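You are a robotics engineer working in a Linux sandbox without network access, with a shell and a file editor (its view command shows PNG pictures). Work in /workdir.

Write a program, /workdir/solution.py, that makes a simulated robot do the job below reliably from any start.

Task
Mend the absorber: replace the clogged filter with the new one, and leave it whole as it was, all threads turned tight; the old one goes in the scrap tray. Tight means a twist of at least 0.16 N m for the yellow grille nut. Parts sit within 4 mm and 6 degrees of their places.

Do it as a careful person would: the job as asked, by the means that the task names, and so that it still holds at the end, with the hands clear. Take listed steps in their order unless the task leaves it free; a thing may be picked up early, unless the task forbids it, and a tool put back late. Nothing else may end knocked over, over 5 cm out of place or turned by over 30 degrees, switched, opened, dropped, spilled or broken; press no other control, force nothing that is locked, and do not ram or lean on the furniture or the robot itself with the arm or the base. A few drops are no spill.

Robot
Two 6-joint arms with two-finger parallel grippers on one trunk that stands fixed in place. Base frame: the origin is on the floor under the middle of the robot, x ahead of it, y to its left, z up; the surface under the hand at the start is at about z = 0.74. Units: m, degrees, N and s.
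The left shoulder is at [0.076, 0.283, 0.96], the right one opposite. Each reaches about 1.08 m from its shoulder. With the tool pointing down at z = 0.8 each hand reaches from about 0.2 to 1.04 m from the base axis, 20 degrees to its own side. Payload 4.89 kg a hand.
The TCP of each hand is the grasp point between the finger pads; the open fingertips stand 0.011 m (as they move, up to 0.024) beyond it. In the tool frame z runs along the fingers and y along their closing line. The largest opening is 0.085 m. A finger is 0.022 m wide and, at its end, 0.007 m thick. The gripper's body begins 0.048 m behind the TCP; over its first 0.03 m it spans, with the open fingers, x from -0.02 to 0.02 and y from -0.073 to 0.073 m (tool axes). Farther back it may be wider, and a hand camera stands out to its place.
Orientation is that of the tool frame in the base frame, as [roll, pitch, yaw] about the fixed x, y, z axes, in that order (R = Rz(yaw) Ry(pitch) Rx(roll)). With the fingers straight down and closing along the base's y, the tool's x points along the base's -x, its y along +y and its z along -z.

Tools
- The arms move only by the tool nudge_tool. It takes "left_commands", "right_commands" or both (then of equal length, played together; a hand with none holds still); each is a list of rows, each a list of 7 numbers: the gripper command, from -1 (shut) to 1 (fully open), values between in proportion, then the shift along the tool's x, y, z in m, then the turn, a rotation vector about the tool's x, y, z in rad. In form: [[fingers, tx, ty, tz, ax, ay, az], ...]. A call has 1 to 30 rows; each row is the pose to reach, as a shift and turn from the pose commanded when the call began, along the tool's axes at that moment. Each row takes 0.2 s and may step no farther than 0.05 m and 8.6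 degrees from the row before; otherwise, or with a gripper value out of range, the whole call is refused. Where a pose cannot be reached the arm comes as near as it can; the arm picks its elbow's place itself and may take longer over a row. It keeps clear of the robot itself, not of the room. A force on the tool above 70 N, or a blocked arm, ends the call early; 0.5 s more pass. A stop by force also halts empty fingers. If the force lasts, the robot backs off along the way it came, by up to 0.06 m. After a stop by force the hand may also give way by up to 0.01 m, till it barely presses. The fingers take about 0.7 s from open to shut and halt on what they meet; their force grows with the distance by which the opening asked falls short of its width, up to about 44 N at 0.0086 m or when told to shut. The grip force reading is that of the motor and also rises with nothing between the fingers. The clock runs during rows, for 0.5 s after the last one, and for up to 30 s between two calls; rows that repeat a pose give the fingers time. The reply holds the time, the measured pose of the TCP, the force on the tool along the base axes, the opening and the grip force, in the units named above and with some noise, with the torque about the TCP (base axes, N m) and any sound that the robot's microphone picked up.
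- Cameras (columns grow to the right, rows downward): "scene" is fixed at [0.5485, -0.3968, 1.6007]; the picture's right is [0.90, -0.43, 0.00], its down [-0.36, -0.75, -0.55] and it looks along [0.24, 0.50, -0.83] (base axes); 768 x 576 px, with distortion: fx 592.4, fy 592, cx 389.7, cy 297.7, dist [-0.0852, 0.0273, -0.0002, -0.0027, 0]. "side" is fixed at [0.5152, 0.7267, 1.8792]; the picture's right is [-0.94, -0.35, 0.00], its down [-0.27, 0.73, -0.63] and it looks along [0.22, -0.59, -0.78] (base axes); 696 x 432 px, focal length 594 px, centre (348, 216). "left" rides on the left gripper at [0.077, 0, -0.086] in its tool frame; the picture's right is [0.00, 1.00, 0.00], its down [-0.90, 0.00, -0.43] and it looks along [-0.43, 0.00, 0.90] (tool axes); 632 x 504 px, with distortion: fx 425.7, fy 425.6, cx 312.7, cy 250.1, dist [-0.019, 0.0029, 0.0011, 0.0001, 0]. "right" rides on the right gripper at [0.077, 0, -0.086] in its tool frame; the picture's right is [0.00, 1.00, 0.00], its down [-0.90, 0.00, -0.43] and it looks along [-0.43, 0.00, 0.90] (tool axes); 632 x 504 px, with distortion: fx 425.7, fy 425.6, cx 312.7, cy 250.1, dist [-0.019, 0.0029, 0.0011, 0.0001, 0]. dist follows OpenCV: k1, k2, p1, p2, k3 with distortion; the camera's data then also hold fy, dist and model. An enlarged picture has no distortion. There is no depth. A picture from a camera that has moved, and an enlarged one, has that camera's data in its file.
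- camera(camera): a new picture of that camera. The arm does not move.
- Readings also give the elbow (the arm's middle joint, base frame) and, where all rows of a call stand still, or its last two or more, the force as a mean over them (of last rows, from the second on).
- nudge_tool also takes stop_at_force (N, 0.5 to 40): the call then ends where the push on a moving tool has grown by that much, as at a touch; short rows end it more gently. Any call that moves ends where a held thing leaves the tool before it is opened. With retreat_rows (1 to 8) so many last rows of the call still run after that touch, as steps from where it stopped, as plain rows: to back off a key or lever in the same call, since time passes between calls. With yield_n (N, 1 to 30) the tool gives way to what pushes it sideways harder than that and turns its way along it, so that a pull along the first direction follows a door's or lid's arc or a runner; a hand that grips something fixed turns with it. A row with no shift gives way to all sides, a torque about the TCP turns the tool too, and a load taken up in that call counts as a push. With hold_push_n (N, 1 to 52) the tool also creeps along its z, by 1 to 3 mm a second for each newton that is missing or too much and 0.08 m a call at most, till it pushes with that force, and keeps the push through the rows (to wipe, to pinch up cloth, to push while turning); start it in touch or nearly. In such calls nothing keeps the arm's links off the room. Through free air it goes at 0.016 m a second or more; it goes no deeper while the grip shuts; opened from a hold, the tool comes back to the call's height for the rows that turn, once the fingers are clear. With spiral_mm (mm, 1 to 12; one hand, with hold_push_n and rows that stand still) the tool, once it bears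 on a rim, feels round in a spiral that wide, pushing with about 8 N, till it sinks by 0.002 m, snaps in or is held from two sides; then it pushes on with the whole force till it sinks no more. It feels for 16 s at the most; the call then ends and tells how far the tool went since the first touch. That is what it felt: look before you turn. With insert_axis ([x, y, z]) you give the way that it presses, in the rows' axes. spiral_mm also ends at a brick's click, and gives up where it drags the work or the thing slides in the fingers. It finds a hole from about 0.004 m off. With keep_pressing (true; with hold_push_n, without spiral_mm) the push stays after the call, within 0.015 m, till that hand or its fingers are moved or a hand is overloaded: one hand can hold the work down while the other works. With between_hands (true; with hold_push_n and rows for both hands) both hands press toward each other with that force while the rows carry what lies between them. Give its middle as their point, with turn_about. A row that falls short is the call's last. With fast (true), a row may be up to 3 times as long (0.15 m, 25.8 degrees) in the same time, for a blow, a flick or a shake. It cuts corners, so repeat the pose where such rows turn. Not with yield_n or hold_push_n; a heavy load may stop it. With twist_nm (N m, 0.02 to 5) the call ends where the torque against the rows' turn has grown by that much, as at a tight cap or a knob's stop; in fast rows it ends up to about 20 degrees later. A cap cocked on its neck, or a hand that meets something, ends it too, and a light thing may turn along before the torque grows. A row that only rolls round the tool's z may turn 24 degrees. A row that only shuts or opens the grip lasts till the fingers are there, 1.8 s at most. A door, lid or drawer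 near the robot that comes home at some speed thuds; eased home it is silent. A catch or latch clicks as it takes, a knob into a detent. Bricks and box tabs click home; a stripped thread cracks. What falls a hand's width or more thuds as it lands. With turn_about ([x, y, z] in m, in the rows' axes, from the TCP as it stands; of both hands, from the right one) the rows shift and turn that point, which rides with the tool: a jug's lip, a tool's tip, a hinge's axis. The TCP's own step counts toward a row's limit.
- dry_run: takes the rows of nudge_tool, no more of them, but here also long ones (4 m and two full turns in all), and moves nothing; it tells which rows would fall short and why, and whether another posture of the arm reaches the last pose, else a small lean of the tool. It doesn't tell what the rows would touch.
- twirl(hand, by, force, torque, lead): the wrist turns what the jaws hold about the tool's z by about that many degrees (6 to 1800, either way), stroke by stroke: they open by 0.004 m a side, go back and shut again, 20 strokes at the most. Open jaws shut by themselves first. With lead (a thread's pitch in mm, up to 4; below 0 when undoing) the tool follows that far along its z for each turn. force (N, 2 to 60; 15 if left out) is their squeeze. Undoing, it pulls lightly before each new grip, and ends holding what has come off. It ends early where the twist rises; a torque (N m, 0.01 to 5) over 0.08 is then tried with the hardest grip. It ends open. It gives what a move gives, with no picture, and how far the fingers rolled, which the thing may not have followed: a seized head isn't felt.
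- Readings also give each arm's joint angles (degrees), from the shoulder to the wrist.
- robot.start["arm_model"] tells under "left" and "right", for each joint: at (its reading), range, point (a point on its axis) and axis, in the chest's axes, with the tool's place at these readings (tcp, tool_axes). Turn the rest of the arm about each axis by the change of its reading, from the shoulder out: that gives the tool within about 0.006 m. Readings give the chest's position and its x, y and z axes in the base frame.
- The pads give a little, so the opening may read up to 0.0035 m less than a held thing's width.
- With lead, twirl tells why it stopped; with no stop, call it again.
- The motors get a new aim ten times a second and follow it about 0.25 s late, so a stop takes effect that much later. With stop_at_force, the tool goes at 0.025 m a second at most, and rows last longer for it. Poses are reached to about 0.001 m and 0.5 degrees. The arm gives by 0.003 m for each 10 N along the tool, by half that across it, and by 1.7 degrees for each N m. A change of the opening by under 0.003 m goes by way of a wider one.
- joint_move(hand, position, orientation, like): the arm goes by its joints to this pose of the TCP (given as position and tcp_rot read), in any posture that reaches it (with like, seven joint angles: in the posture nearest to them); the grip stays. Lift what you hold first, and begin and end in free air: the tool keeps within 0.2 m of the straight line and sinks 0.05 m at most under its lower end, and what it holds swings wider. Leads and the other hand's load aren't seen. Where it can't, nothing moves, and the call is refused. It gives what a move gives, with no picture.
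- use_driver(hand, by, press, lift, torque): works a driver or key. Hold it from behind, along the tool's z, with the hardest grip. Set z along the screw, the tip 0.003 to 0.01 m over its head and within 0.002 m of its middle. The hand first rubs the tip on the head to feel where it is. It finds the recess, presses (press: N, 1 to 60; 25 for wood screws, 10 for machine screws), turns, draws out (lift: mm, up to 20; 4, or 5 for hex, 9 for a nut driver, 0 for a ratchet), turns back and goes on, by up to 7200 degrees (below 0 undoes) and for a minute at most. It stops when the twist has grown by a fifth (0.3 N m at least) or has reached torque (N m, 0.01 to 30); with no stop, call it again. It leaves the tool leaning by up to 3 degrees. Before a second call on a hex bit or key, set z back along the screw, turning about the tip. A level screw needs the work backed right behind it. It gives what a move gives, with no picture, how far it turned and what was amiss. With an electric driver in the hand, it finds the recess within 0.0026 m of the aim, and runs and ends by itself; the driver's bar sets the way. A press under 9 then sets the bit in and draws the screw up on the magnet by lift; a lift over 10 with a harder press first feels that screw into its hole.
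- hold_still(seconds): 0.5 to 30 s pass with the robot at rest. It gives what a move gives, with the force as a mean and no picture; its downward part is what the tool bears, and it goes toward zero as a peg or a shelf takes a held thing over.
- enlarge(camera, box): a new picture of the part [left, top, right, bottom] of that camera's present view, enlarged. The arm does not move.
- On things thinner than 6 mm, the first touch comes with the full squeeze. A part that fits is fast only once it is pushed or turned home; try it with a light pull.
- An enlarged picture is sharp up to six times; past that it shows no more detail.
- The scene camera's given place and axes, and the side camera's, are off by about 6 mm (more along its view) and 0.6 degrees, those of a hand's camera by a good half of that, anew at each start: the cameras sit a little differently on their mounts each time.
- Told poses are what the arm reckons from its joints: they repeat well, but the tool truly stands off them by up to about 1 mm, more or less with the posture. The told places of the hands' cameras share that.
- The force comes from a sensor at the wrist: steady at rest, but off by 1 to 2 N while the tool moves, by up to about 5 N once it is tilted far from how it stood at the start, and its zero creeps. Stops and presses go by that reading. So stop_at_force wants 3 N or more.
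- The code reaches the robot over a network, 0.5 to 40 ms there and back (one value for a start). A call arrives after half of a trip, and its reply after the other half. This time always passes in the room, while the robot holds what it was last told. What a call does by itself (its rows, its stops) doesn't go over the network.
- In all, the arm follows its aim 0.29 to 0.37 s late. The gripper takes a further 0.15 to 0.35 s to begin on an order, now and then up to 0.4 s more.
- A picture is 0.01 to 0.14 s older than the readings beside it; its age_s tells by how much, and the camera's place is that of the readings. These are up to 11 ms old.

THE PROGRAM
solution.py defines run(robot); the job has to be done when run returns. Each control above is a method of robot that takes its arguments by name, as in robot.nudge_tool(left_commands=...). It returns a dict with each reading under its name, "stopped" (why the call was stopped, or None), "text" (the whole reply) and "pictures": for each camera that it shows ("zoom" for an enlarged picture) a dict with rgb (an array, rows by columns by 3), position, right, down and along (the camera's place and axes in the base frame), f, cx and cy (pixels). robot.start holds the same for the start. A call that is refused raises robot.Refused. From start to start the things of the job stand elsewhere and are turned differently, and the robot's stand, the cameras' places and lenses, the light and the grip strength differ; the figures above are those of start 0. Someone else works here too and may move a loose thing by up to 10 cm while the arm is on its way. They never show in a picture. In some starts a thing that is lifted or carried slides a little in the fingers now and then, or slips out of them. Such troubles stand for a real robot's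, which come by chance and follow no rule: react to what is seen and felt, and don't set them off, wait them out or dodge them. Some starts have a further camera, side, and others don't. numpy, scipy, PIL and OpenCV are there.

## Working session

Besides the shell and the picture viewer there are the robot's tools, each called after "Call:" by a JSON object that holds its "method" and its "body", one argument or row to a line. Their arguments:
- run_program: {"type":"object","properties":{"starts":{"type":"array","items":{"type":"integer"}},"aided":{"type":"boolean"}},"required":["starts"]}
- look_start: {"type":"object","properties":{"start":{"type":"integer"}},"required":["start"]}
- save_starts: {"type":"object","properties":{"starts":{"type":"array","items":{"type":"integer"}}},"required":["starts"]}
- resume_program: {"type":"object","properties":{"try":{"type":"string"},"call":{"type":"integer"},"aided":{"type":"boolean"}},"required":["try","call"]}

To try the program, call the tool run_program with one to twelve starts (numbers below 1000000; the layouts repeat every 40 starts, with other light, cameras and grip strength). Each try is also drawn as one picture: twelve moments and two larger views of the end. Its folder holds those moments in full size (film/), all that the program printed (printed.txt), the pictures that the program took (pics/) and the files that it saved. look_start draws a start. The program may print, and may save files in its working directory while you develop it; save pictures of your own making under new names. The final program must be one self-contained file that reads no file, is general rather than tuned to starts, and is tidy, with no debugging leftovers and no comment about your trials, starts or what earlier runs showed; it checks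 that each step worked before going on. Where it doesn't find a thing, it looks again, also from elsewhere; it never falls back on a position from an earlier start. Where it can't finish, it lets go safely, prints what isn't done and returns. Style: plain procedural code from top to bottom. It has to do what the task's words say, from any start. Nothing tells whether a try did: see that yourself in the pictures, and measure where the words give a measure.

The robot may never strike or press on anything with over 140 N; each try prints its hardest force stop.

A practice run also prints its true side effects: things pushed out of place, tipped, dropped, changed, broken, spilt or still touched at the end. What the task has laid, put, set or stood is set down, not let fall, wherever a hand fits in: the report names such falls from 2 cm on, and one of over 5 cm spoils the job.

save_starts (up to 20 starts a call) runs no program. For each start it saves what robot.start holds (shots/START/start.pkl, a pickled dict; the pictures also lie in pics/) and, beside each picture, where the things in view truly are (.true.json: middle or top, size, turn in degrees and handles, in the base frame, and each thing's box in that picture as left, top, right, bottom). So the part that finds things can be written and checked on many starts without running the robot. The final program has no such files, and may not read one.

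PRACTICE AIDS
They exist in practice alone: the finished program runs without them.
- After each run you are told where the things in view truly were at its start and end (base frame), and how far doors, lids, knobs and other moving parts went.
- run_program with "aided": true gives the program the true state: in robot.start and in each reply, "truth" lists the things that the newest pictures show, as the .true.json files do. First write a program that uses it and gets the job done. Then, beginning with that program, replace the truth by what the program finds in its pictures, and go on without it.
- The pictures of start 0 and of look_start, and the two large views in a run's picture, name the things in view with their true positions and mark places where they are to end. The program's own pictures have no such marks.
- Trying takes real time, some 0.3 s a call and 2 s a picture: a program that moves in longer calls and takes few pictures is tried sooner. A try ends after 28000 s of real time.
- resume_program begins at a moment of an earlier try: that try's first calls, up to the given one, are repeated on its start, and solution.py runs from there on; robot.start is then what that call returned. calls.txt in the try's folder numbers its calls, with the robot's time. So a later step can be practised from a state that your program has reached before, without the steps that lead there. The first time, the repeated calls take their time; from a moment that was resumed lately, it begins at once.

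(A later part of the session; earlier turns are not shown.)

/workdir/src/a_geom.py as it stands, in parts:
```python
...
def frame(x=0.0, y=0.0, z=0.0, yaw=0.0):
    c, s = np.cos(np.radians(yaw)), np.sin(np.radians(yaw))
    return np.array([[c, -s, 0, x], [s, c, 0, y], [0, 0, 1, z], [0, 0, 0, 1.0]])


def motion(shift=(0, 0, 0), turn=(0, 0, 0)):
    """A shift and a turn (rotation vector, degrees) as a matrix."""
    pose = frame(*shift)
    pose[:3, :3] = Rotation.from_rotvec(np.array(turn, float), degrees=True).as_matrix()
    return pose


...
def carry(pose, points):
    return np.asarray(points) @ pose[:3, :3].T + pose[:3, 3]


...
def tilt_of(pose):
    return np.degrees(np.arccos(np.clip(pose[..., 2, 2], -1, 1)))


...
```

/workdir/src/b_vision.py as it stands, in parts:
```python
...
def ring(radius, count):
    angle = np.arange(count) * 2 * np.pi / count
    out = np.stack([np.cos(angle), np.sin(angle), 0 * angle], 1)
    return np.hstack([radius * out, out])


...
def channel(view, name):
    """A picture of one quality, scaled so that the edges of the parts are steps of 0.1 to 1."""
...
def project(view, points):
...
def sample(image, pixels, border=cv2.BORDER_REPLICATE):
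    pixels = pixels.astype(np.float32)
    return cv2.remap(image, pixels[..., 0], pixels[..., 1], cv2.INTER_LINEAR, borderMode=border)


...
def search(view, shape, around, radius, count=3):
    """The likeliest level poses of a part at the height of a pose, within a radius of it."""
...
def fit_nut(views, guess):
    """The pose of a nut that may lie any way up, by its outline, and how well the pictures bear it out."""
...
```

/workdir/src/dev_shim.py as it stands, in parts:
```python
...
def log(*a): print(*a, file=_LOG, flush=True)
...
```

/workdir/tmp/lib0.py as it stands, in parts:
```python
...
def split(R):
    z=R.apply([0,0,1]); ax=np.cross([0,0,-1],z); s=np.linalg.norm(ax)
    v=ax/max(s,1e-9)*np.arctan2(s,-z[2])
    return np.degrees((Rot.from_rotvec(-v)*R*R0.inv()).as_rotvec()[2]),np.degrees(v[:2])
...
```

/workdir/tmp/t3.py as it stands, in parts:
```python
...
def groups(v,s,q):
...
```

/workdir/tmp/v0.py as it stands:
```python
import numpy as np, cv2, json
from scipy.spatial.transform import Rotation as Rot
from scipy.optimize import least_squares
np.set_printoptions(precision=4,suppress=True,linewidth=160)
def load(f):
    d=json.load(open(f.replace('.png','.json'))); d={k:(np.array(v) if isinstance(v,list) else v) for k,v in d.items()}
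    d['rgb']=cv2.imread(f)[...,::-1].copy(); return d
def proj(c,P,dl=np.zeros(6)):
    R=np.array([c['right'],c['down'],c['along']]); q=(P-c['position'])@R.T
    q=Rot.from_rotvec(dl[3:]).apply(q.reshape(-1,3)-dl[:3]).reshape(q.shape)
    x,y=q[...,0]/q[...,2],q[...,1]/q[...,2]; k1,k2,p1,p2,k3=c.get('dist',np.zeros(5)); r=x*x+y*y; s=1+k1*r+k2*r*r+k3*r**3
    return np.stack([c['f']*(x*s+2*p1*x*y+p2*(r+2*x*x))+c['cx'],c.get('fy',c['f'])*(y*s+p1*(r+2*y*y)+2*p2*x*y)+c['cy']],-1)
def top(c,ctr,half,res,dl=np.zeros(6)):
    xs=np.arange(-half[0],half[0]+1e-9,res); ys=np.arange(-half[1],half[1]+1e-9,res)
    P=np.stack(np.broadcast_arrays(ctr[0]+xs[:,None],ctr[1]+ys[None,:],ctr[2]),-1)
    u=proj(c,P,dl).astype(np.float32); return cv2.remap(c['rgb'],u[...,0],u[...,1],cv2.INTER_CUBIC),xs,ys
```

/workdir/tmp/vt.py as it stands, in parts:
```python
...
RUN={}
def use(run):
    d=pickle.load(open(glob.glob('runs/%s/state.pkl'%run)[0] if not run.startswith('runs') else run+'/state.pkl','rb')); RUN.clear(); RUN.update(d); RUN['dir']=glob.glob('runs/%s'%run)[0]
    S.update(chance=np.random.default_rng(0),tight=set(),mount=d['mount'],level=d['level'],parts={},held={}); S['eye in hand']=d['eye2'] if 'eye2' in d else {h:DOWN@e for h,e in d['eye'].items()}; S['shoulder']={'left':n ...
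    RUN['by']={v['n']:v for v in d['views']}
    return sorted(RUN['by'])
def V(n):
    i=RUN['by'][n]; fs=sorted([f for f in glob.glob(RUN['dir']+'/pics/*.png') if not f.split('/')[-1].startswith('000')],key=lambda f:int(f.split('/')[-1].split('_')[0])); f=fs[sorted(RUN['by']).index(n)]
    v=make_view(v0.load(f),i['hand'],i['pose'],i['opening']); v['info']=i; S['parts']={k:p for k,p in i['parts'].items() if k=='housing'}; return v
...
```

```bash
cd /workdir && ls runs | tail -13 | tr '\n' ' '; for s in 60 47 76; do echo "== $s"; grep -n -E '^DROP|^< seek|^  plan .* nut|^! (pick|put|set_aside|unscrew|screw_on|start_thread|locate|let_go)|Traceback' runs/023_start$s/log.txt | sed -e 's/ yaw [-0-9.]* tilt/ t/g' | cut -c1-260 | awk '!s[substr($0,index($0,":"),60)]++' | head -42; done
```

```text
022_start9 023_start41 023_start43 023_start46 023_start47 023_start51 023_start57 023_start60 023_start65 023_start69 023_start72 023_start76 023_start78 == 60
195:DROP right nut row 9 of 22
198:! put the right nut has slipped out of the fingers
199:! set_aside the right nut has slipped out of the fingers
216:< seek right nut [0.7153 0.1342 0.7427] yaw -2.9 lean -0.0 -0.0 tilt 180.0 centre [0.7153 0.1342 0.7507] T[0.788, 0.26, 0.76] t 0 T[0.715, 0.135, 0.748] t 180
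217:  plan right nut mat None 1.0s
218:  plan right nut rim ('left', '[0.0000 0.0132 -0.0235] yaw -90.0 lean -125.0 0.0', 0.028, '[0.7902 0.1237 0.7667] yaw 29.9 lean 78.0 44.9', 'tilts 55 35') 0.6s
224:! pick the fingers met something on their way to the right nut
239:< seek right nut [0.7152 0.1341 0.7425] yaw -7.7 lean 0.0 0.0 tilt 180.0 centre [0.7152 0.1341 0.7505] T[0.788, 0.26, 0.76] t 0 T[0.715, 0.135, 0.748] t 180
240:  plan right nut mat None 0.5s
262:< seek right nut [0.7151 0.1343 0.7424] yaw -2.4 lean 0.0 0.0 tilt 180.0 centre [0.7151 0.1343 0.7504] T[0.788, 0.26, 0.76] t 0 T[0.715, 0.135, 0.748] t 180
263:  plan right nut mat None 0.6s
264:  plan right nut rim ('left', '[-0.0066 0.0114 -0.0235] yaw -60.0 lean -108.3 -62.5', 0.028, '[0.7902 0.1237 0.7667] yaw -0.1 lean 78.0 44.9', 'tilts 55 35') 0.7s
285:< seek right nut [0.7154 0.1344 0.7428] yaw -2.0 lean -0.0 -0.0 tilt 180.0 centre [0.7154 0.1344 0.7508] T[0.788, 0.26, 0.76] t 0 T[0.715, 0.135, 0.748] t 180
286:  plan right nut mat None 0.7s
287:  plan right nut rim ('left', '[0.0000 0.0115 -0.0246] yaw -90.0 lean -130.0 0.0', 0.028, '[0.7902 0.1237 0.7667] yaw 29.9 lean 78.0 44.9', 'tilts 50 40') 0.9s
308:< seek right nut [0.7151 0.1343 0.7426] yaw -3.8 lean 0.0 0.0 tilt 180.0 centre [0.7151 0.1343 0.7506] T[0.788, 0.26, 0.76] t 0 T[0.715, 0.135, 0.748] t 180
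309:  plan right nut mat None 0.4s
310:  plan right nut rim ('left', '[0.0066 0.0114 -0.0235] yaw -120.0 lean -108.3 62.5', 0.028, '[0.7902 0.1237 0.7667] yaw 59.9 lean 78.0 44.9', 'tilts 55 35') 0.4s
330:< seek right nut [0.7155 0.1342 0.7419] yaw -2.9 lean -0.0 -0.0 tilt 180.0 centre [0.7155 0.1342 0.7499] T[0.788, 0.26, 0.76] t 0 T[0.715, 0.135, 0.748] t 180
353:< seek right nut [0.7154 0.1342 0.7430] yaw -15.6 lean 0.0 0.0 tilt 180.0 centre [0.7154 0.1342 0.751 ] T[0.788, 0.26, 0.76] t 0 T[0.715, 0.135, 0.748] t 180
375:< seek right nut [0.7153 0.1341 0.7422] yaw -2.7 lean 0.0 0.0 tilt 180.0 centre [0.7153 0.1341 0.7502] T[0.788, 0.26, 0.76] t 0 T[0.715, 0.135, 0.748] t 180
377:  plan right nut rim ('left', '[-0.0000 -0.0132 -0.0235] yaw 90.0 lean 125.0 -0.0', 0.028, '[0.7902 0.1237 0.7667] yaw -150.1 lean 78.0 44.9', 'tilts 55 35') 0.4s
397:< seek right nut [0.7152 0.1341 0.7429] yaw -0.7 lean -0.0 -0.0 tilt 180.0 centre [0.7152 0.1341 0.7509] T[0.788, 0.26, 0.76] t 0 T[0.715, 0.135, 0.748] t 180
399:  plan right nut rim ('left', '[-0.0057 0.0099 -0.0246] yaw -60.0 lean -112.6 -65.0', 0.028, '[0.7902 0.1237 0.7667] yaw -0.1 lean 78.0 44.9', 'tilts 50 40') 0.4s
407:! pick the right nut did not come up with the fingers
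462:< seek right nut [0.8465 0.3076 0.7804] yaw -15.3 lean -13.1 -47.9 tilt 49.7 centre [0.8524 0.306  0.7752] T[0.788, 0.26, 0.76] t 0 T[0.512, -0.356, 0.008] t 0
463:  plan right nut mat ('left', '[0.0021 -0.0012 0.0095] yaw -30.0 lean 5.0 8.7', 0.028, '[0.7880 0.1756 0.7687] yaw 29.9 lean 0.0 0.0', 'tilts 41 10') 0.4s
469:! pick the fingers shut to 0.0000 m, which is not the right nut
699:< seek right nut [0.8509 0.3085 0.7744] yaw -59.1 lean -41.7 -24.9 tilt 48.6 centre [0.854  0.3033 0.7691] T[0.789, 0.26, 0.76] t 0 T[0.512, -0.356, 0.008] t 0
700:  plan right nut mat ('left', '[0.0064 0.0000 0.0130] yaw 0.0 lean 0.0 20.0', 0.028, '[0.7880 0.1756 0.7687] yaw -0.1 lean 0.0 0.0', 'tilts 29 20') 0.5s
764:< seek right nut [0.8536 0.3079 0.7688] yaw -71.0 lean -42.7 -14.7 tilt 45.1 centre [0.8554 0.3026 0.7632] T[0.789, 0.26, 0.76] t 0 T[0.512, -0.356, 0.008] t 0
765:  plan right nut mat ('left', '[0.0078 0.0000 0.0172] yaw 0.0 lean 0.0 40.0', 0.028, '[0.7880 0.1756 0.7687] yaw -90.1 lean 0.0 0.0', 'tilts 5 40') 0.4s
== 47
144:DROP left nut row 11 of 22
148:! put the left nut has slipped out of the fingers
149:! set_aside the left nut has slipped out of the fingers
163:< seek left nut [0.7841 0.1593 0.7702] yaw 13.0 lean 9.1 -39.6 tilt 40.6 centre [0.7892 0.1605 0.7641] T[0.789, 0.16, 0.762] t 39 T[0.87, 0.047, 0.839] t 0
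164:  plan left nut mat ('left', '[-0.0061 0.0000 0.0178] yaw 0.0 lean 0.0 5.0', 0.028, '[0.7387 0.1606 0.7698] yaw -0.3 lean 0.0 0.0', 'tilts 36 5') 0.4s
239:DROP right nut row 6 of 22
243:! put the right nut has slipped out of the fingers
244:! set_aside the right nut has slipped out of the fingers
258:< seek right nut [0.7034 0.0739 0.7538] yaw 81.3 lean -0.0 0.0 tilt 180.0 centre [0.7034 0.0739 0.7618] T[0.738, 0.16, 0.76] t 0 T[0.703, 0.074, 0.76] t 180
259:  plan right nut mat None 0.5s
260:  plan right nut rim ('left', '[-0.0132 0.0000 -0.0235] yaw 0.0 lean -0.0 -125.0', 0.028, '[0.7522 0.0126 0.7678] yaw -60.3 lean 78.2 44.6', 'tilts 55 35') 0.7s
285:< seek right nut [0.7516 0.0116 0.7676] yaw -61.7 lean 79.2 42.7 tilt 90.0 centre [0.7478 0.0186 0.7676] T[0.738, 0.16, 0.76] t 0 T[0.747, 0.018, 0.766] t 90
289:  plan right nut mat ('right', '[-0.0107 0.0000 0.0108] yaw 0.0 lean 0.0 -35.0', 0.028, '[0.7383 0.0766 0.7698] yaw -0.3 lean 0.0 0.0', 'tilts 55 35') 0.3s
496:! pick the fingers met something on their way to the dust filter
510:< seek dust filter [0.7503 0.4015 0.7718] yaw -0.9 lean 0.0 0.0 tilt 0.0 centre [0.7503 0.4015 0.7628] T[0.75, 0.401, 0.761] t 0
595:  plan right nut housing ('left', '[0.0000 0.0000 0.0097] yaw -30.0 lean 0.0 0.0', 0.028, '[0.8696 0.0473 0.8488] yaw -0.4 lean 0.0 0.0', 'tilts 0 0') 0.6s
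605:DROP right nut row 14 of 22
608:! start_thread the right nut has slipped out of the fingers
609:! screw_on the right nut has slipped out of the fingers
623:< seek right nut [0.7847 -0.1087 0.8116] yaw 133.6 lean -0.0 -0.0 tilt 180.0 centre [ 0.7847 -0.1087  0.8196] T[0.738, 0.16, 0.76] t 0 T[0.662, 0.038, 0.748] t 180
624:  plan right nut mat None 0.6s
625:  plan right nut rim ('left', '[0.0100 0.0058 -0.0126] yaw 30.0 lean -62.5 108.3', 0.028, '[0.7475 -0.0114 0.7678] yaw 29.6 lean 77.7 -45.5', 'tilts 55 35') 0.4s
632:! pick the fingers shut to 0.0000 m, which is not the right nut
646:< seek right nut [0.6623 0.0381 0.7420] yaw 179.1 lean -0.0 -0.0 tilt 180.0 centre [0.6623 0.0381 0.75  ] T[0.738, 0.16, 0.76] t 0 T[0.662, 0.038, 0.748] t 180
647:  plan right nut mat None 0.4s
648:  plan right nut rim ('left', '[0.0057 -0.0099 -0.0246] yaw 120.0 lean 112.6 65.0', 0.028, '[0.7522 0.0126 0.7678] yaw 179.6 lean 78.2 44.5', 'tilts 50 40') 0.5s
673:< seek right nut [0.7519 0.0116 0.7676] yaw 119.1 lean 78.6 43.8 tilt 90.0 centre [0.748  0.0186 0.7676] T[0.738, 0.16, 0.76] t 0 T[0.748, 0.018, 0.766] t 90
677:  plan right nut mat ('right', '[0.0120 -0.0000 0.0098] yaw 180.0 lean 0.0 40.0', 0.028, '[0.7383 0.0766 0.7698] yaw 179.6 lean 0.0 0.0', 'tilts 50 40') 0.7s
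791:  plan left nut housing ('left', '[0.0000 0.0000 0.0097] yaw 0.0 lean 0.0 0.0', 0.028, '[0.8705 0.1933 0.8488] yaw -0.4 lean 0.0 0.0', 'tilts 0 0') 0.2s
801:DROP left nut row 7 of 22
805:! start_thread the left nut has slipped out of the fingers
806:! screw_on the left nut has slipped out of the fingers
820:< seek left nut [0.7743 0.1590 0.7676] yaw -58.5 lean 76.8 47.0 tilt 90.0 centre [0.7702 0.1658 0.7676] T[0.77, 0.166, 0.766] t 90 T[0.87, 0.046, 0.839] t 0
821:  plan left nut mat None 1.1s
822:  plan left nut rim None 1.0s
823:  plan left nut back None 0.8s
835:< seek left nut [0.7739 0.1592 0.7676] yaw -59.8 lean 77.8 45.2 tilt 90.0 centre [0.7699 0.1661 0.7676] T[0.77, 0.166, 0.766] t 90 T[0.87, 0.046, 0.839] t 0
836:  plan left nut mat None 0.3s
837:  plan left nut rim None 0.4s
838:  plan left nut back None 0.3s
850:< seek left nut [0.7735 0.1590 0.7676] yaw -59.8 lean 77.7 45.3 tilt 90.0 centre [0.7694 0.1659 0.7676] T[0.77, 0.166, 0.766] t 90 T[0.87, 0.046, 0.839] t 0
852:  plan left nut rim None 0.3s
== 76
127:DROP left nut row 2 of 22
130:! put the left nut has slipped out of the fingers
131:! set_aside the left nut has slipped out of the fingers
145:< seek left nut [0.8480 0.2863 0.8494] yaw 180.0 lean 0.0 0.0 tilt 0.0 centre [0.848  0.2863 0.8414] T[0.849, 0.287, 0.839] t 0 T[0.87, 0.147, 0.839] t 0
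146:  plan left nut mat ('left', '[0.0000 0.0000 0.0097] yaw 180.0 lean 0.0 0.0', 0.028, '[0.7382 0.2596 0.7688] yaw 179.6 lean 0.0 0.0', 'tilts 0 0') 0.7s
223:DROP right nut row 10 of 22
227:! put the right nut has slipped out of the fingers
228:! set_aside the right nut has slipped out of the fingers
242:< seek right nut [0.7841 0.1664 0.7732] yaw -26.4 lean -17.4 -35.1 tilt 39.2 centre [0.7886 0.1642 0.767 ] T[0.739, 0.261, 0.76] t 0 T[0.787, 0.165, 0.764] t 162
243:  plan right nut mat ('left', '[-0.0001 -0.0001 0.0186] yaw 30.0 lean -10.0 17.3', 0.028, '[0.7375 0.1756 0.7688] yaw -30.4 lean 0.0 0.0', 'tilts 24 20') 0.7s
249:! pick the fingers shut to 0.0137 m, which is not the right nut
263:< seek right nut [0.7837 0.1658 0.7729] yaw -23.6 lean -16.4 -37.4 tilt 40.9 centre [0.7885 0.1637 0.7669] T[0.739, 0.261, 0.76] t 0 T[0.787, 0.165, 0.764] t 161
264:  plan right nut mat ('left', '[0.0017 0.0010 0.0185] yaw 30.0 lean -12.5 21.7', 0.028, '[0.7375 0.1756 0.7688] yaw -30.4 lean 0.0 0.0', 'tilts 22 25') 0.8s
284:< seek right nut [0.7838 0.1651 0.7694] yaw -25.5 lean -16.3 -34.2 tilt 37.9 centre [0.7882 0.1629 0.7631] T[0.739, 0.261, 0.76] t 0 T[0.787, 0.164, 0.764] t 161
285:  plan right nut mat ('left', '[0.0034 0.0020 0.0183] yaw 30.0 lean -15.0 26.0', 0.028, '[0.7375 0.1756 0.7688] yaw -30.4 lean 0.0 0.0', 'tilts 18 30') 0.4s
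291:! pick the fingers shut to 0.0207 m, which is not the right nut
305:< seek right nut [0.7838 0.1633 0.7693] yaw -26.2 lean -17.3 -35.2 tilt 39.2 centre [0.7884 0.1611 0.7631] T[0.739, 0.261, 0.76] t 0 T[0.787, 0.162, 0.764] t 160
579:  plan right nut housing ('left', '[0.0000 0.0000 0.0097] yaw 0.0 lean 0.0 0.0', 0.028, '[0.8690 0.1451 0.8478] yaw -0.4 lean 0.0 0.0', 'tilts 0 0') 0.5s
583:! pick the right nut is no longer where it was seen
597:< seek right nut [0.7322 0.1771 0.7528] yaw -4.8 lean 0.0 0.0 tilt 180.0 centre [0.7322 0.1771 0.7608] T[0.739, 0.261, 0.76] t 0 T[0.732, 0.178, 0.76] t 180
598:  plan right nut mat None 0.4s
599:  plan right nut rim ('left', '[-0.0057 0.0099 -0.0246] yaw -60.0 lean -112.6 -65.0', 0.028, '[0.7394 0.1236 0.7668] yaw -0.4 lean 78.3 44.4', 'tilts 50 40') 0.4s
624:< seek right nut [0.7902 -0.0802 0.7967] yaw -5.8 lean -0.0 -0.0 tilt 180.0 centre [ 0.7902 -0.0802  0.8047] T[0.739, 0.261, 0.76] t 0 T[0.736, 0.131, 0.766] t 90
628:  plan right nut mat None 0.6s
629:  plan right nut rim ('left', '[-0.0058 0.0100 -0.0126] yaw -60.0 lean -108.3 -62.5', 0.028, '[0.7394 0.1236 0.7668] yaw -0.4 lean 78.3 44.4', 'tilts 55 35') 0.5s
636:! pick the fingers shut to 0.0000 m, which is not the right nut
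651:< seek right nut [0.7391 0.1231 0.7666] yaw -60.6 lean 78.4 44.2 tilt 90.0 centre [0.7352 0.13   0.7666] T[0.739, 0.261, 0.76] t 0 T[0.736, 0.131, 0.766] t 90
652:  plan right nut mat ('right', '[-0.0107 0.0000 0.0108] yaw 0.0 lean 0.0 -35.0', 0.028, '[0.7375 0.1756 0.7688] yaw 29.6 lean 0.0 0.0', 'tilts 55 35') 0.3s
766:  plan left nut housing ('left', '[0.0000 0.0000 0.0097] yaw 180.0 lean 0.0 0.0', 0.028, '[0.8701 0.2911 0.8478] yaw 179.6 lean 0.0 0.0', 'tilts 0 0') 0.3s
776:DROP left nut row 7 of 22
780:! start_thread the left nut has slipped out of the fingers
781:! screw_on the left nut has slipped out of the fingers
795:< seek left nut [0.7621 0.2800 0.7688] yaw 180.0 lean 0.0 0.0 tilt 0.0 centre [0.7621 0.28   0.7608] T[0.762, 0.281, 0.76] t 0 T[0.87, 0.146, 0.839] t 0
```

```bash
cd /workdir && cat > tmp/q9.py <<'EOF'
exec(open('tmp/vt.py').read())
import re
def pose_of(l):
    m=re.search(r'\[(\S+) (\S+) (\S+)\] yaw (\S+) lean (\S+) (\S+)',l); a=[float(x) for x in m.groups()]
    T=frame(*a[:3]); T[:3,:3]=(motion(turn=(a[4],a[5],0))@frame(yaw=a[3]))[:3,:3]; return T
for d in sorted(sum([glob.glob('runs/'+a) for a in sys.argv[1:]],[])):
    use(d[5:]); L=open(d+'/log.txt').read().split('\n'); pics=[]; seen=set(); w1=0
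    for l in L:
        if ' picture ' in l and l.startswith('   '): pics.append(int(l.split()[0]))
        if re.match(r'  likeliest \w+ nut 1',l): w1=float(re.search(r'worth (\S+)',l).group(1))
        if re.match(r'  likeliest \w+ nut 2',l):
            T=pose_of(l); w2=float(re.search(r'worth (\S+)',l).group(1)); vs=[V(n) for n in pics[-2:]]
            tr=min([t for t in vs[1]['info']['truth'] if 'nut' in t['name']] or [dict(centre=[0,0,0],tilt=0)],key=lambda t:np.linalg.norm(np.array(t['centre'])-T[:3,3]))
            real=np.linalg.norm(np.array(tr['centre'])-T[:3,3])<0.02
            k=(tuple(tr['centre']),tr['tilt'],real, tuple(np.round(T[:2,3],2)) if not real else 0)
            if k in seen: continue
            seen.add(k); p,w=fit_nut(vs,T)
            lev=[np.percentile(cv2.getRectSubPix(channel(v,'brown'),(130,130),project(v,T[:3,3])),(25,95)) for v in vs]
            e=1e3*(carry(p,(0,0,-.008))-tr['centre'])
            bad=abs(tilt_of(p)-tr['tilt'])>10 or np.abs(e).max()>2.5
            print(d[9:],pics[-2],'REAL' if real else 'FAKE','BAD' if real and bad else '','t',tr['tilt'],'got %.0f'%tilt_of(p),np.round(e,1) if real else np.round(T[:3,3],2),'w1 %.2f w2 %.2f w %.2f'%(w1,w2,w),np.round(np.ravel(lev),2),flush=True)
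EOF
(python tmp/q9.py '023_start[45]*' > tmp/o1.txt 2>&1 &  python tmp/q9.py '023_start[67]*' > tmp/o2.txt 2>&1; wait); cat tmp/o1.txt tmp/o2.txt | grep -v 'REAL  t 0 got 0' ; cat tmp/o1.txt tmp/o2.txt | grep -c 'REAL  t 0 got 0'; cat tmp/o1.txt tmp/o2.txt | grep 'REAL  t 0 got 0' | sed 's/.*w1/w1/' | sort -k4 | head -4
```

```text
start41 96 REAL  t 180 got 180 [0.7 0.3 0.1] w1 1.00 w2 0.99 w 0.98 [-0.03  0.66 -0.03  0.76]
start41 111 REAL  t 180 got 180 [0.3 0.4 0.1] w1 0.85 w2 0.99 w 0.96 [-0.04  0.68 -0.04  0.76]
start41 128 REAL  t 90 got 90 [-0.6  0.5 -0.1] w1 0.60 w2 0.82 w 0.93 [-0.03  0.72 -0.03  0.69]
start43 93 REAL  t 180 got 180 [-0.1  0.3  0.7] w1 0.96 w2 0.93 w 0.97 [-0.01  0.75 -0.01  0.77]
start43 108 REAL  t 180 got 180 [ 0.7 -0.4  0.7] w1 0.97 w2 0.96 w 0.96 [-0.02  0.79 -0.02  0.8 ]
start43 126 REAL  t 90 got 90 [-0.5 -0.5  0.5] w1 0.63 w2 0.63 w 0.91 [-0.    0.58 -0.01  0.56]
start43 195 REAL  t 180 got 180 [ 0.7 -0.   0.7] w1 0.99 w2 0.91 w 0.96 [-0.02  0.8  -0.02  0.78]
start43 212 REAL  t 90 got 90 [-0.2 -0.4  0.5] w1 0.59 w2 0.65 w 0.92 [-0.02  0.88 -0.02  0.89]
start43 373 REAL  t 39 got 40 [0.6 0.1 1. ] w1 0.94 w2 0.93 w 0.92 [-0.02  1.12 -0.02  1.11]
start46 345 REAL  t 39 got 36 [ 0.5 -0.2  0.9] w1 1.00 w2 1.00 w 0.98 [-0.4   1.01 -0.58  1.02]
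start47 103 REAL  t 39 got 40 [0.2 0.6 2.1] w1 0.96 w2 0.91 w 0.92 [-0.06  1.1  -0.05  1.11]
start47 169 REAL  t 180 got 180 [ 0.4 -0.1  1.8] w1 0.82 w2 0.96 w 0.96 [-0.07  0.81 -0.07  0.76]
start47 186 REAL  t 90 got 90 [0.7 0.6 1.6] w1 0.60 w2 0.60 w 0.92 [-0.06  0.52 -0.05  0.59]
start47 343 FAKE  t 180 got 180 [ 0.8  -0.11  0.81] w1 0.56 w2 0.43 w 0.91 [0.1  0.48 0.09 0.43]
start47 356 REAL  t 180 got 180 [0.3 0.2 2.1] w1 0.56 w2 0.96 w 0.95 [0.27 0.79 0.26 0.72]
start47 373 REAL  t 90 got 90 [-0.   0.5  1.6] w1 0.59 w2 0.61 w 0.91 [-0.06  0.53 -0.05  0.59]
start47 468 REAL  t 90 got 90 [ 0.1 -0.2  1.6] w1 0.62 w2 0.71 w 0.94 [-0.06  0.83 -0.06  0.83]
start51 100 REAL  t 180 got 180 [ 0.  -0.2  0.7] w1 1.00 w2 0.82 w 0.97 [-0.08  0.74 -0.08  0.77]
start51 112 REAL  t 180 got 180 [-0.3 -0.6  0.7] w1 1.00 w2 0.83 w 0.96 [-0.09  0.77 -0.09  0.81]
start51 128 REAL  t 90 got 90 [ 0.1 -0.1  0.5] w1 0.69 w2 0.76 w 0.93 [-0.07  0.63 -0.08  0.58]
start51 197 REAL BAD t 0 got 0 [-0.4  0.6  2.7] w1 1.00 w2 0.96 w 0.99 [-0.68  0.88 -0.72  0.87]
start51 381 REAL BAD t 163 got 37 [1.1 0.7 2.6] w1 1.00 w2 0.96 w 0.91 [-0.37  0.67 -0.08  0.6 ]
start51 393 REAL BAD t 162 got 35 [ 1.8 -0.  -1. ] w1 1.00 w2 0.95 w 0.94 [-0.14  0.68 -0.08  0.6 ]
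start51 426 REAL  t 180 got 180 [-0.3  0.4  0.7] w1 1.00 w2 0.81 w 0.96 [-0.09  0.8  -0.09  0.8 ]
start51 443 REAL  t 90 got 90 [-0.6 -0.   0.5] w1 0.68 w2 0.75 w 0.93 [-0.08  0.53 -0.07  0.65]
start57 93 REAL BAD t 1 got 0 [0.6 0.5 2.9] w1 1.00 w2 0.97 w 0.99 [-0.64  0.71 -0.59  0.74]
start57 161 REAL BAD t 0 got 0 [ 0.6 -0.3  2.7] w1 1.00 w2 1.00 w 0.99 [-0.66  0.71 -0.65  0.66]
start57 412 REAL  t 180 got 180 [ 0.6 -0.4  1.6] w1 1.00 w2 0.86 w 0.97 [-0.1   0.72 -0.1   0.71]
start57 427 REAL  t 180 got 180 [ 0.9 -0.2  1.6] w1 1.00 w2 0.82 w 0.96 [-0.1   0.72 -0.1   0.71]
start57 442 REAL  t 180 got 180 [ 0.7 -0.6  1.6] w1 1.00 w2 0.93 w 0.97 [-0.1   0.72 -0.09  0.68]
start57 474 REAL  t 90 got 90 [-0.  -0.4  1.4] w1 0.66 w2 0.68 w 0.92 [-0.1   0.65 -0.1   0.57]
start57 489 REAL  t 180 got 180 [ 0.8 -0.   1.6] w1 1.00 w2 0.87 w 0.97 [-0.1   0.71 -0.1   0.7 ]
start60 147 REAL BAD t 180 got 180 [ 0.3 -0.7  2.9] w1 0.53 w2 0.88 w 0.95 [0.27 0.79 0.26 0.74]
start60 276 FAKE  t 0 got 0 [0.77 0.28 0.82] w1 0.53 w2 0.10 w 0.97 [-0.1   0.78 -0.1   0.77]
start60 282 FAKE  t 0 got 0 [0.77 0.26 0.82] w1 0.62 w2 0.27 w 0.96 [-0.11  0.81 -0.1   0.8 ]
start60 292 FAKE  t 0 got 50 [0.85 0.31 0.75] w1 0.51 w2 0.44 w 0.85 [-0.1   0.15 -0.11  0.14]
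start60 311 FAKE  t 0 got 111 [1.13 0.17 0.82] w1 0.46 w2 0.20 w 0.29 [-0.64  0.16  0.03  0.17]
start60 318 FAKE  t 0 got 121 [0.92 0.15 0.85] w1 0.83 w2 0.00 w 0.86 [-0.6   0.18 -0.77  0.1 ]
start60 325 FAKE  t 0 got 0 [0.77 0.28 0.82] w1 0.50 w2 0.11 w 0.97 [-0.1   0.79 -0.1   0.77]
start60 331 FAKE  t 0 got 0 [0.76 0.25 0.82] w1 0.59 w2 0.12 w 0.96 [-0.11  0.79 -0.1   0.8 ]
start60 341 FAKE  t 0 got 24 [0.69 0.61 0.79] w1 0.57 w2 0.17 w 0.82 [0.07 0.31 0.1  0.33]
start60 347 FAKE  t 0 got 56 [1.21 0.14 0.77] w1 0.49 w2 0.19 w 0.27 [-0.77  0.88  0.01  0.14]
start60 374 FAKE  t 0 got 66 [1.08 0.2  0.87] w1 0.46 w2 0.33 w 0.66 [-0.56  0.16 -0.27  0.18]
start60 394 FAKE  t 0 got 0 [0.77 0.27 0.82] w1 0.59 w2 0.10 w 0.96 [-0.1   0.79 -0.1   0.8 ]
start60 404 FAKE  t 0 got 30 [0.66 0.57 0.82] w1 0.57 w2 0.25 w 0.76 [0.08 0.29 0.11 0.32]
start60 418 FAKE  t 0 got 102 [0.94 0.12 0.92] w1 0.49 w2 0.40 w 0.22 [ 0.03  0.36 -0.13  0.35]
start60 463 FAKE  t 0 got 46 [0.85 0.31 0.76] w1 0.50 w2 0.39 w 0.83 [-0.1   0.16 -0.11  0.14]
start60 498 FAKE  t 0 got 0 [0.77 0.25 0.82] w1 0.56 w2 0.12 w 0.96 [-0.11  0.8  -0.1   0.8 ]
start60 531 FAKE  t 0 got 60 [1.07 0.2  0.88] w1 0.46 w2 0.31 w 0.62 [-0.54  0.16 -0.35  0.18]
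start60 557 FAKE  t 0 got 49 [0.83 0.31 0.81] w1 0.50 w2 0.19 w 0.72 [-0.1   0.34 -0.11  0.19]
start60 602 FAKE  t 0 got 0 [0.77 0.26 0.82] w1 0.66 w2 0.26 w 0.96 [-0.11  0.8  -0.1   0.8 ]
start60 612 FAKE  t 0 got 30 [0.66 0.58 0.82] w1 0.62 w2 0.26 w 0.80 [0.08 0.3  0.11 0.32]
start60 638 FAKE  t 0 got 41 [0.85 0.32 0.82] w1 0.49 w2 0.21 w 0.69 [-0.08  0.18 -0.09  0.13]
start65 95 REAL  t 180 got 180 [ 0.3 -0.3  1. ] w1 0.90 w2 1.00 w 0.97 [-0.07  0.68 -0.06  0.69]
start65 111 REAL  t 90 got 90 [ 0.5 -0.1  0.8] w1 0.57 w2 0.71 w 0.93 [-0.06  0.72 -0.07  0.67]
start69 164 REAL BAD t 43 got 39 [-0.4 -0.3  2.5] w1 1.00 w2 0.99 w 0.98 [-0.53  1.13 -0.43  1.14]
start72 95 REAL BAD t 1 got 0 [-0.4  0.3  3.2] w1 1.00 w2 1.00 w 0.99 [-0.65  0.74 -0.62  0.75]
start72 164 REAL  t 180 got 180 [ 0.3 -0.4  1.5] w1 0.94 w2 0.99 w 0.98 [-0.06  0.77 -0.06  0.73]
start72 179 REAL  t 180 got 180 [ 0.3 -0.8  1.5] w1 1.00 w2 1.00 w 0.97 [-0.07  0.75 -0.07  0.7 ]
start72 196 REAL  t 90 got 90 [ 0.5 -0.4  1.3] w1 0.56 w2 0.62 w 0.93 [-0.06  0.47 -0.05  0.58]
start72 377 REAL BAD t 8 got 31 [ 2.  -0.4  2.7] w1 0.93 w2 1.00 w 0.98 [-0.06  0.64 -0.06  0.6 ]
start76 92 REAL BAD t 0 got 0 [-1.4 -0.6  4. ] w1 1.00 w2 1.00 w 0.98 [-0.53  0.53 -0.47  0.58]
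start76 160 REAL BAD t 162 got 38 [ 1.6 -0.7  2.7] w1 1.00 w2 0.97 w 0.82 [-0.04  0.68 -0.03  0.55]
start76 172 REAL BAD t 161 got 41 [ 1.5 -1.4  2.9] w1 1.00 w2 0.97 w 0.81 [-0.04  0.69 -0.03  0.56]
start76 184 REAL BAD t 161 got 37 [ 1.2 -1.  -0.9] w1 1.00 w2 0.97 w 0.83 [-0.04  0.67 -0.03  0.58]
start76 196 REAL BAD t 160 got 38 [ 1.4 -0.8 -0.9] w1 1.00 w2 0.97 w 0.83 [-0.04  0.72 -0.03  0.59]
start76 326 REAL  t 180 got 180 [ 0.2 -0.9  0.8] w1 1.00 w2 0.97 w 0.97 [-0.03  0.67 -0.03  0.69]
start76 343 FAKE  t 90 got 180 [ 0.82 -0.08  0.77] w1 0.60 w2 0.57 w 0.90 [0.11 0.47 0.15 0.43]
start76 357 REAL  t 90 got 90 [-0.8 -1.1  0.6] w1 0.84 w2 0.74 w 0.93 [-0.03  0.71 -0.02  0.72]
start78 101 FAKE  t 0 got 0 [ 0.83 -0.07  0.82] w1 0.59 w2 0.26 w 0.98 [-0.71  0.86 -0.5   0.88]
start78 107 FAKE  t 0 got 40 [1.15 0.02 0.8 ] w1 0.60 w2 0.50 w 0.27 [0.09 0.92 0.05 0.15]
start78 115 FAKE  t 0 got 0 [ 0.85 -0.07  0.77] w1 0.54 w2 0.11 w 0.99 [-0.79  0.87 -0.66  0.84]
start78 376 REAL  t 180 got 180 [ 0.7 -0.2  0.8] w1 1.00 w2 0.87 w 0.96 [0.   0.66 0.   0.67]
start78 394 FAKE  t 90 got 11 [ 0.72 -0.3   0.77] w1 0.62 w2 0.47 w 0.91 [0.07 0.4  0.07 0.41]
start78 407 REAL  t 90 got 90 [-0.9  0.2  0.6] w1 0.62 w2 0.65 w 0.91 [-0.    0.61  0.02  0.63]
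start78 505 REAL  t 39 got 39 [0.8 0.  1.1] w1 0.94 w2 0.93 w 0.96 [0.01 0.86 0.01 0.88]
24
w1 1.00 w2 0.93 w 0.98 [-0.1   0.75 -0.1   0.71]
w1 0.82 w2 0.94 w 0.97 [-0.04  0.51 -0.04  0.51]
w1 0.94 w2 0.96 w 0.97 [-0.04  0.62 -0.04  0.7 ]
w1 0.99 w2 0.96 w 0.99 [-0.62  0.8  -0.61  0.86]
```

```bash
cd /workdir && grep -h -E "shut to|no longer|slid in|does not show|met something" runs/023_start{41,46,51,69,78}/log.txt | grep -v screw_on | wc -l; for s in 46 51 78 69 41; do echo "== $s"; grep -n -B4 -E '^! (pick|start_thread|in_hand) .*(shut to|no longer|slid in|does not show)' runs/023_start$s/log.txt | cut -c1-200 | grep -v '^--' | head -24; done; python - <<'EOF'
import pickle,glob,numpy as np,cv2
ims=[]
for f in sorted(glob.glob('/workdir/runs/023_*/state.pkl')):
    b=pickle.load(open(f,'rb'))['bare']; ims.append(np.pad(b[::-1,::-1].astype(np.uint8)*200,2,constant_values=255))
cv2.imwrite('/workdir/tmp/m.jpg',np.vstack([np.hstack(ims[i:i+3]) for i in range(0,12,3)]))
EOF
```

```text
10
== 46
181-   114 picture left
182-   115 t275 l n3 [0.6988 0.2162 0.8027] yaw -0.2 lean 0.1 -4.7 F[0.4, 0.8, -0.3] Tz-0.02 w0.0463 q6 6  
183-   116 t278 l n9 [0.6991 0.2161 0.7783] yaw -0.2 lean -0.4 -5.0 F[0.4, 0.7, 0.1] Tz0.0 w0.0463 q6 6 {'stop_at_force': 5} 
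184-   117 t279 l n3 [0.6991 0.2161 0.7783] yaw -0.0 lean -0.4 -5.0 F[0.28, 0.7, 0.14] Tz-0.01 w0.0000 q6 6  
185:! pick the fingers shut to 0.0000 m, which is not the left nut
670-< in_hand [0.0063 0.0003 -0.0097] yaw -150.0 lean -0.0 -0.0
671-  agreement [0.77 0.76]
672-> find_stud right nut
673-< find_stud [0.8201 0.0961 0.8475] yaw 0.0 lean 0.0 0.0
674:! start_thread the right nut has slid in the fingers
== 51
165-   103 t226 l n9 [0.7759 0.2735 0.8383] yaw -1.2 lean -0.0 -0.1 F[0.1, -0.5, 0.3] Tz0.02 w0.0464 q6 -0  
166-   104 t227 l n3 [0.7754 0.2744 0.8045] yaw -1.2 lean -0.0 -0.1 F[-0.1, 0.1, 0.1] Tz0.02 w0.0464 q6 -0  
167-   105 t230 l n9 [0.7766 0.2736 0.7789] yaw -1.2 lean -0.0 -0.2 F[0.0, 0.4, 0.3] Tz0.01 w0.0464 q6 -0 {'stop_at_force': 5} 
168-   106 t232 l n3 [0.7766 0.2736 0.7789] yaw -1.2 lean -0.0 -0.2 F[0.07, 0.48, 0.36] Tz0.02 w0.0000 q6 -0  
169:! pick the fingers shut to 0.0000 m, which is not the left nut
696-   384 t918 l n14 [0.7711 0.1904 0.8433] yaw 4.1 lean -16.5 -19.6 F[0.9, 0.3, 0.1] Tz0.0 w0.0464 q6 10  
697-   385 t920 l n3 [0.7709 0.1808 0.8109] yaw 4.2 lean -16.8 -19.3 F[0.4, 0.7, -0.8] Tz0.02 w0.0464 q6 10  
698-   386 t922 l n9 [0.7720 0.1730 0.7865] yaw 4.3 lean -16.8 -19.2 F[0.5, 0.6, -0.4] Tz0.0 w0.0464 q6 11 {'stop_at_force': 5} 
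699-   387 t924 l n3 [0.7720 0.1730 0.7872] yaw 4.2 lean -17.2 -19.6 F[0.56, 0.48, 1.45] Tz-0.02 w0.0136 q6 11  
700:! pick the fingers shut to 0.0136 m, which is not the right nut
748-   415 picture left
749-  true in hand right nut [ 0.0002  0.     -0.0183] yaw 127.0 tilt 180 nominal [0.0000 0.0000 -0.0097] yaw 30.0 lean 0.0 0.0
750-  nominal [0.0000 0.0000 -0.0097] yaw 30.0 lean 0.0 0.0
751-> in_hand left
752:! in_hand the picture does not show how the right nut lies in the fingers
753:! start_thread the picture does not show how the right nut lies in the fingers
== 78
283-  plan right nut mat ('left', '[0.0000 0.0000 0.0097] yaw 0.0 lean 0.0 0.0', 0.028, '[0.6879 -0.0239 0.7688] yaw -0.2 lean 0.0 0.0', 'tilts 0 0') 0.5s
284-> pick right nut left
285-   194 t489 l n6 [0.7192 0.0109 0.8382] yaw 0.1 lean 0.4 -0.1 F[-0.9, -0.1, -0.1] Tz0.0 w0.0465 q6 22  
286-   195 picture left
287:! pick the right nut is no longer where it was seen
707-   397 t946 r n13 [0.7128 -0.2550 0.9090] yaw -12.8 lean -12.5 -53.5 F[0.9, 0.2, 0.7] Tz-0.11 w0.0459 q6 13  
708-   398 t947 r n3 [0.7139 -0.2556 0.8721] yaw -12.5 lean -11.8 -53.8 F[1.1, 0.4, 0.7] Tz-0.13 w0.0459 q6 13  
709-   399 t949 r n9 [0.7139 -0.2551 0.8481] yaw -12.5 lean -11.8 -53.8 F[0.4, 0.4, 0.9] Tz-0.1 w0.0459 q6 13 {'stop_at_force': 5} 
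710-   400 t951 r n3 [0.7139 -0.2551 0.8481] yaw -12.5 lean -11.8 -53.8 F[0.78, 0.47, 0.92] Tz-0.15 w0.0000 q6 13  
711:! pick the fingers shut to 0.0000 m, which is not the right nut
== 69
526-   291 picture left
527-   292 t638 l n3 [0.9075 0.3497 0.8076] yaw -90.2 lean 0.1 0.2 F[-0.2, -0.2, 0.4] Tz-0.01 w0.0312 q6 -94  
528-   293 t640 l n9 [0.9078 0.3495 0.7834] yaw -90.2 lean 0.1 0.2 F[-0.3, -0.2, 0.3] Tz-0.02 w0.0312 q6 -94 {'stop_at_force': 5} 
529-   294 t642 l n3 [0.9078 0.3495 0.7834] yaw -90.2 lean 0.4 -0.1 F[-0.46, -0.12, 0.24] Tz-0.01 w0.0000 q6 -94  
530:! pick the fingers shut to 0.0000 m, which is not the grille
== 41
889-< in_hand [0.0022 0.0002 -0.0097] yaw 0.0 lean 0.0 0.0
890-  agreement [0.72 0.79]
891-> find_stud left nut
892-< find_stud [0.8211 0.1428 0.8471] yaw 0.0 lean 0.0 0.0
893:! start_thread the left nut has slid in the fingers
```

View /workdir/tmp/m.jpg

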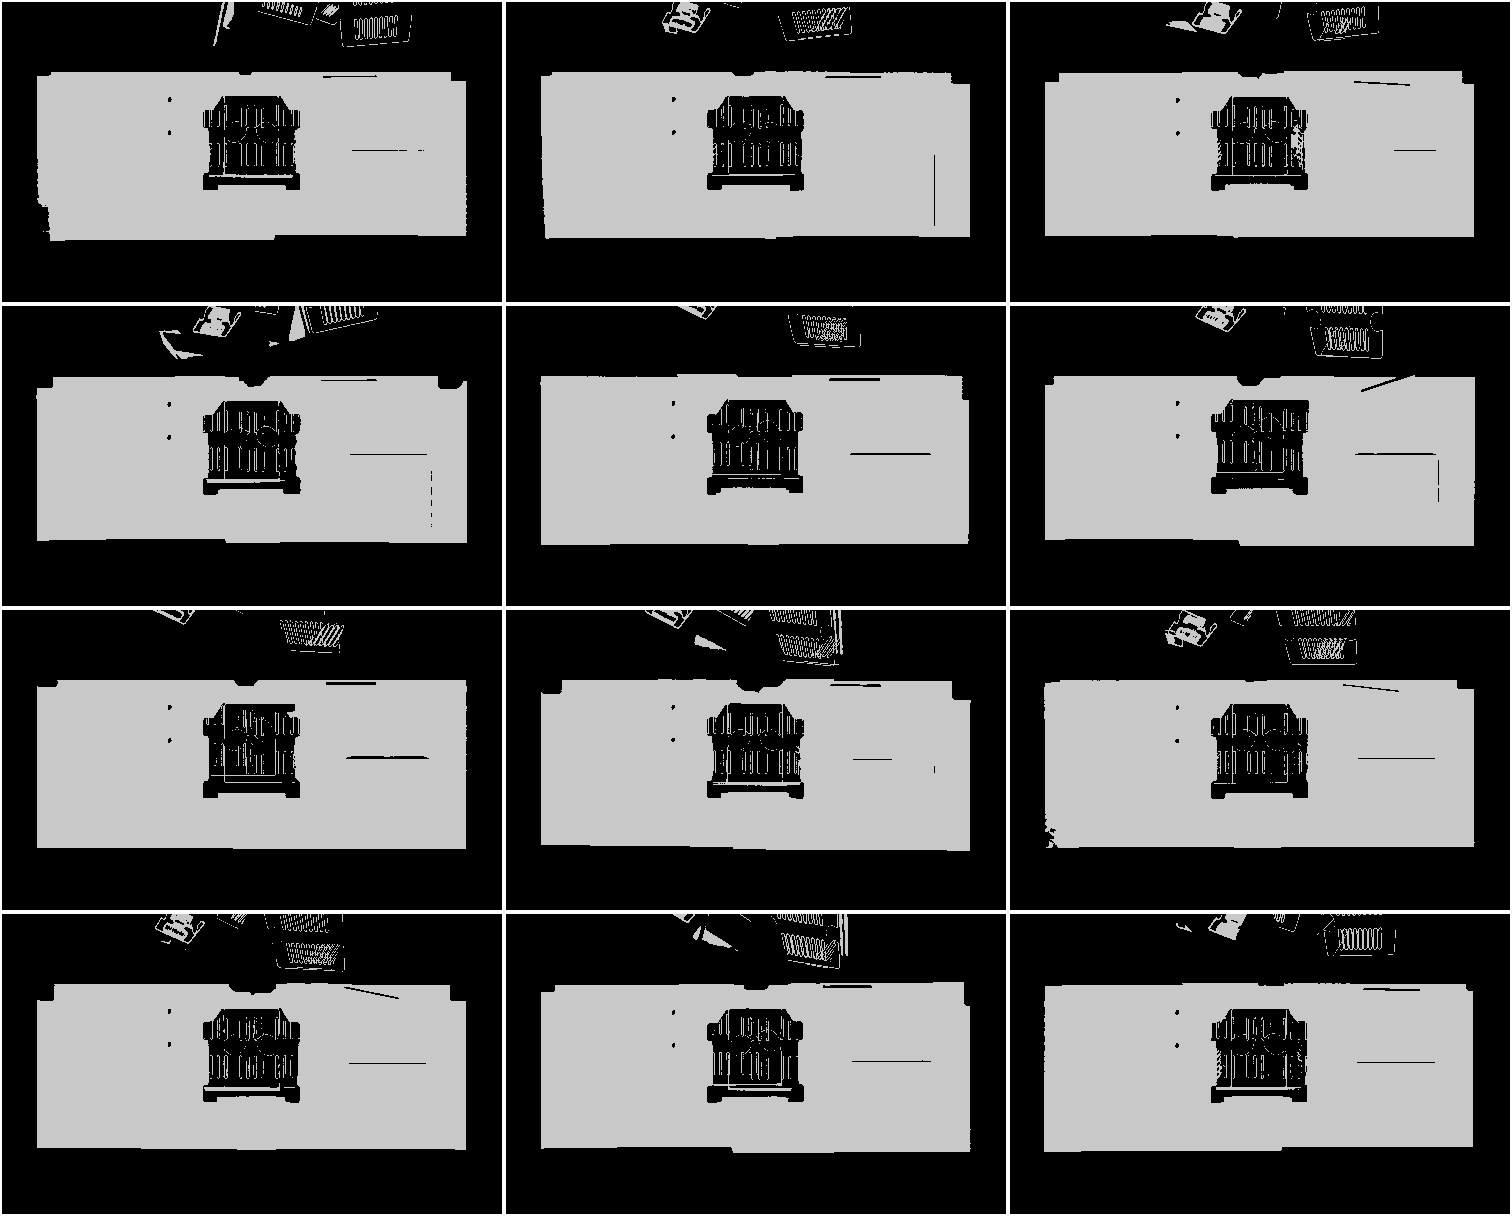

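```bash
cd /workdir && cat > tmp/q10.py <<'EOF'
exec(open('tmp/vt.py').read())
# colour of nuts vs. clogged filter in all close pictures
rows={'nut':[], 'clog':[]}
for d in sorted(glob.glob('runs/02[023]_start*')):
    try: ns=use(d[5:])
    except Exception as e: continue
    out={'nut':[], 'clog':[]}
    for n in ns[::2]:
        i=RUN['by'][n]
        if not i['truth'] or i['held']: continue
        tr=[t for t in i['truth'] if 'centre' in t and ('nut' in t['name'] or 'clogged' in t['name'] and t['centre'][2]<0.78) and np.linalg.norm(np.array(t['centre'])[:2]-i['pose'][:2,3])<0.06]
        if not tr: continue
        v=V(n)
        for t in tr:
            k='nut' if 'nut' in t['name'] else 'clog'; r=0.009 if k=='nut' else 0.04
            pts=np.array(t['centre'])+np.vstack([ring(r*f,24)[:,:3] for f in (0.6,0.8,1)])+(0,0,0.002)
            px=project(v,pts)[None]
            if sample(v['clear'],px,cv2.BORDER_CONSTANT).mean()<0.9: continue
            q=30 if k=='nut' else 70
            out[k].append([np.percentile(sample(channel(v,c),px),q) for c in ('brown','yellow','white','red')])
    print(d[5:],*['%s n%d %s'%(k,len(a),np.round((np.min if k=='nut' else np.max)(a,0),2)) for k,a in out.items() if a],flush=True)
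EOF
timeout 560 python tmp/q10.py
```

```text
020_start10 nut n4 [0.81 0.87 1.32 0.15] clog n1 [0.41 0.36 1.03 0.24]
020_start11 nut n4 [0.46 0.65 1.28 0.01]
020_start17 nut n4 [0.77 0.93 1.4  0.09] clog n1 [0.42 0.28 0.98 0.2 ]
020_start2 nut n6 [ 0.58  0.89  1.32 -0.  ] clog n1 [0.45 0.45 0.98 0.23]
020_start20 nut n5 [0.48 0.6  1.43 0.03]
020_start21 nut n4 [0.63 0.84 1.34 0.05] clog n1 [0.4  0.37 0.95 0.23]
020_start22 nut n4 [0.78 0.9  1.26 0.15] clog n1 [0.43 0.36 0.95 0.27]
020_start25 nut n5 [0.76 0.85 1.23 0.12] clog n1 [0.37 0.26 0.91 0.21]
020_start31 nut n4 [0.78 1.03 1.25 0.09] clog n1 [0.46 0.37 0.85 0.24]
020_start32 nut n7 [ 0.47  0.74  1.09 -0.01]
020_start36 nut n6 [0.78 0.69 0.97 0.13] clog n1 [0.43 0.34 0.91 0.27]
020_start7 nut n6 [0.62 0.9  0.98 0.01] clog n1 [0.41 0.43 0.92 0.18]
022_start1 nut n28 [0.35 0.48 0.74 0.  ]
022_start11 nut n29 [0.56 0.22 0.38 0.04] clog n1 [0.43 0.36 1.01 0.22]
022_start13 nut n8 [0.61 0.9  0.98 0.03] clog n2 [0.44 0.43 0.93 0.27]
022_start14 nut n15 [0.62 0.75 1.02 0.05] clog n2 [0.38 0.36 1.1  0.22]
022_start20 nut n32 [0.58 0.57 1.1  0.08] clog n4 [0.37 0.27 1.08 0.21]
022_start21 nut n12 [0.62 0.75 1.06 0.04] clog n5 [0.42 0.4  1.05 0.25]
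022_start25 nut n2 [0.77 0.84 1.27 0.12] clog n8 [0.37 0.34 1.04 0.21]
022_start29 nut n7 [0.8  0.69 0.93 0.07]
022_start38 nut n35 [0.69 0.51 0.79 0.13]
022_start5 nut n11 [ 0.31  0.49  0.89 -0.01] clog n5 [0.38 0.4  1.09 0.23]
022_start6 nut n5 [0.61 0.73 0.85 0.07]
022_start9 nut n7 [0.79 0.77 0.91 0.12] clog n2 [0.45 0.39 1.01 0.25]
023_start41 nut n19 [ 0.26  0.44  0.92 -0.  ] clog n2 [0.46 0.5  0.92 0.22]
023_start43 nut n17 [ 0.64  0.71  0.85 -0.  ] clog n2 [0.43 0.48 1.03 0.23]
023_start46 nut n24 [0.46 0.4  0.55 0.  ] clog n2 [0.39 0.38 1.02 0.2 ]
023_start47 nut n38 [ 0.42  0.56  0.82 -0.  ] clog n1 [0.44 0.34 0.84 0.25]
023_start51 nut n18 [0.6  0.37 0.77 0.07] clog n2 [0.45 0.33 0.89 0.23]
023_start57 nut n23 [ 0.6   0.77  1.03 -0.  ] clog n2 [0.4  0.42 0.98 0.23]
023_start60 nut n31 [0.69 0.83 1.15 0.03]
023_start65 nut n16 [ 0.49  0.71  0.9  -0.  ] clog n2 [0.43 0.42 0.98 0.19]
023_start69 nut n11 [ 0.61  0.93  0.98 -0.  ] clog n1 [0.43 0.24 0.51 0.24]
023_start72 nut n18 [ 0.39  0.63  1.02 -0.  ] clog n1 [0.43 0.43 0.91 0.21]
023_start76 nut n18 [ 0.38  0.46  0.84 -0.  ] clog n3 [0.44 0.44 1.07 0.22]
023_start78 nut n23 [0.19 0.31 1.05 0.  ] clog n1 [0.38 0.42 1.13 0.18]
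```

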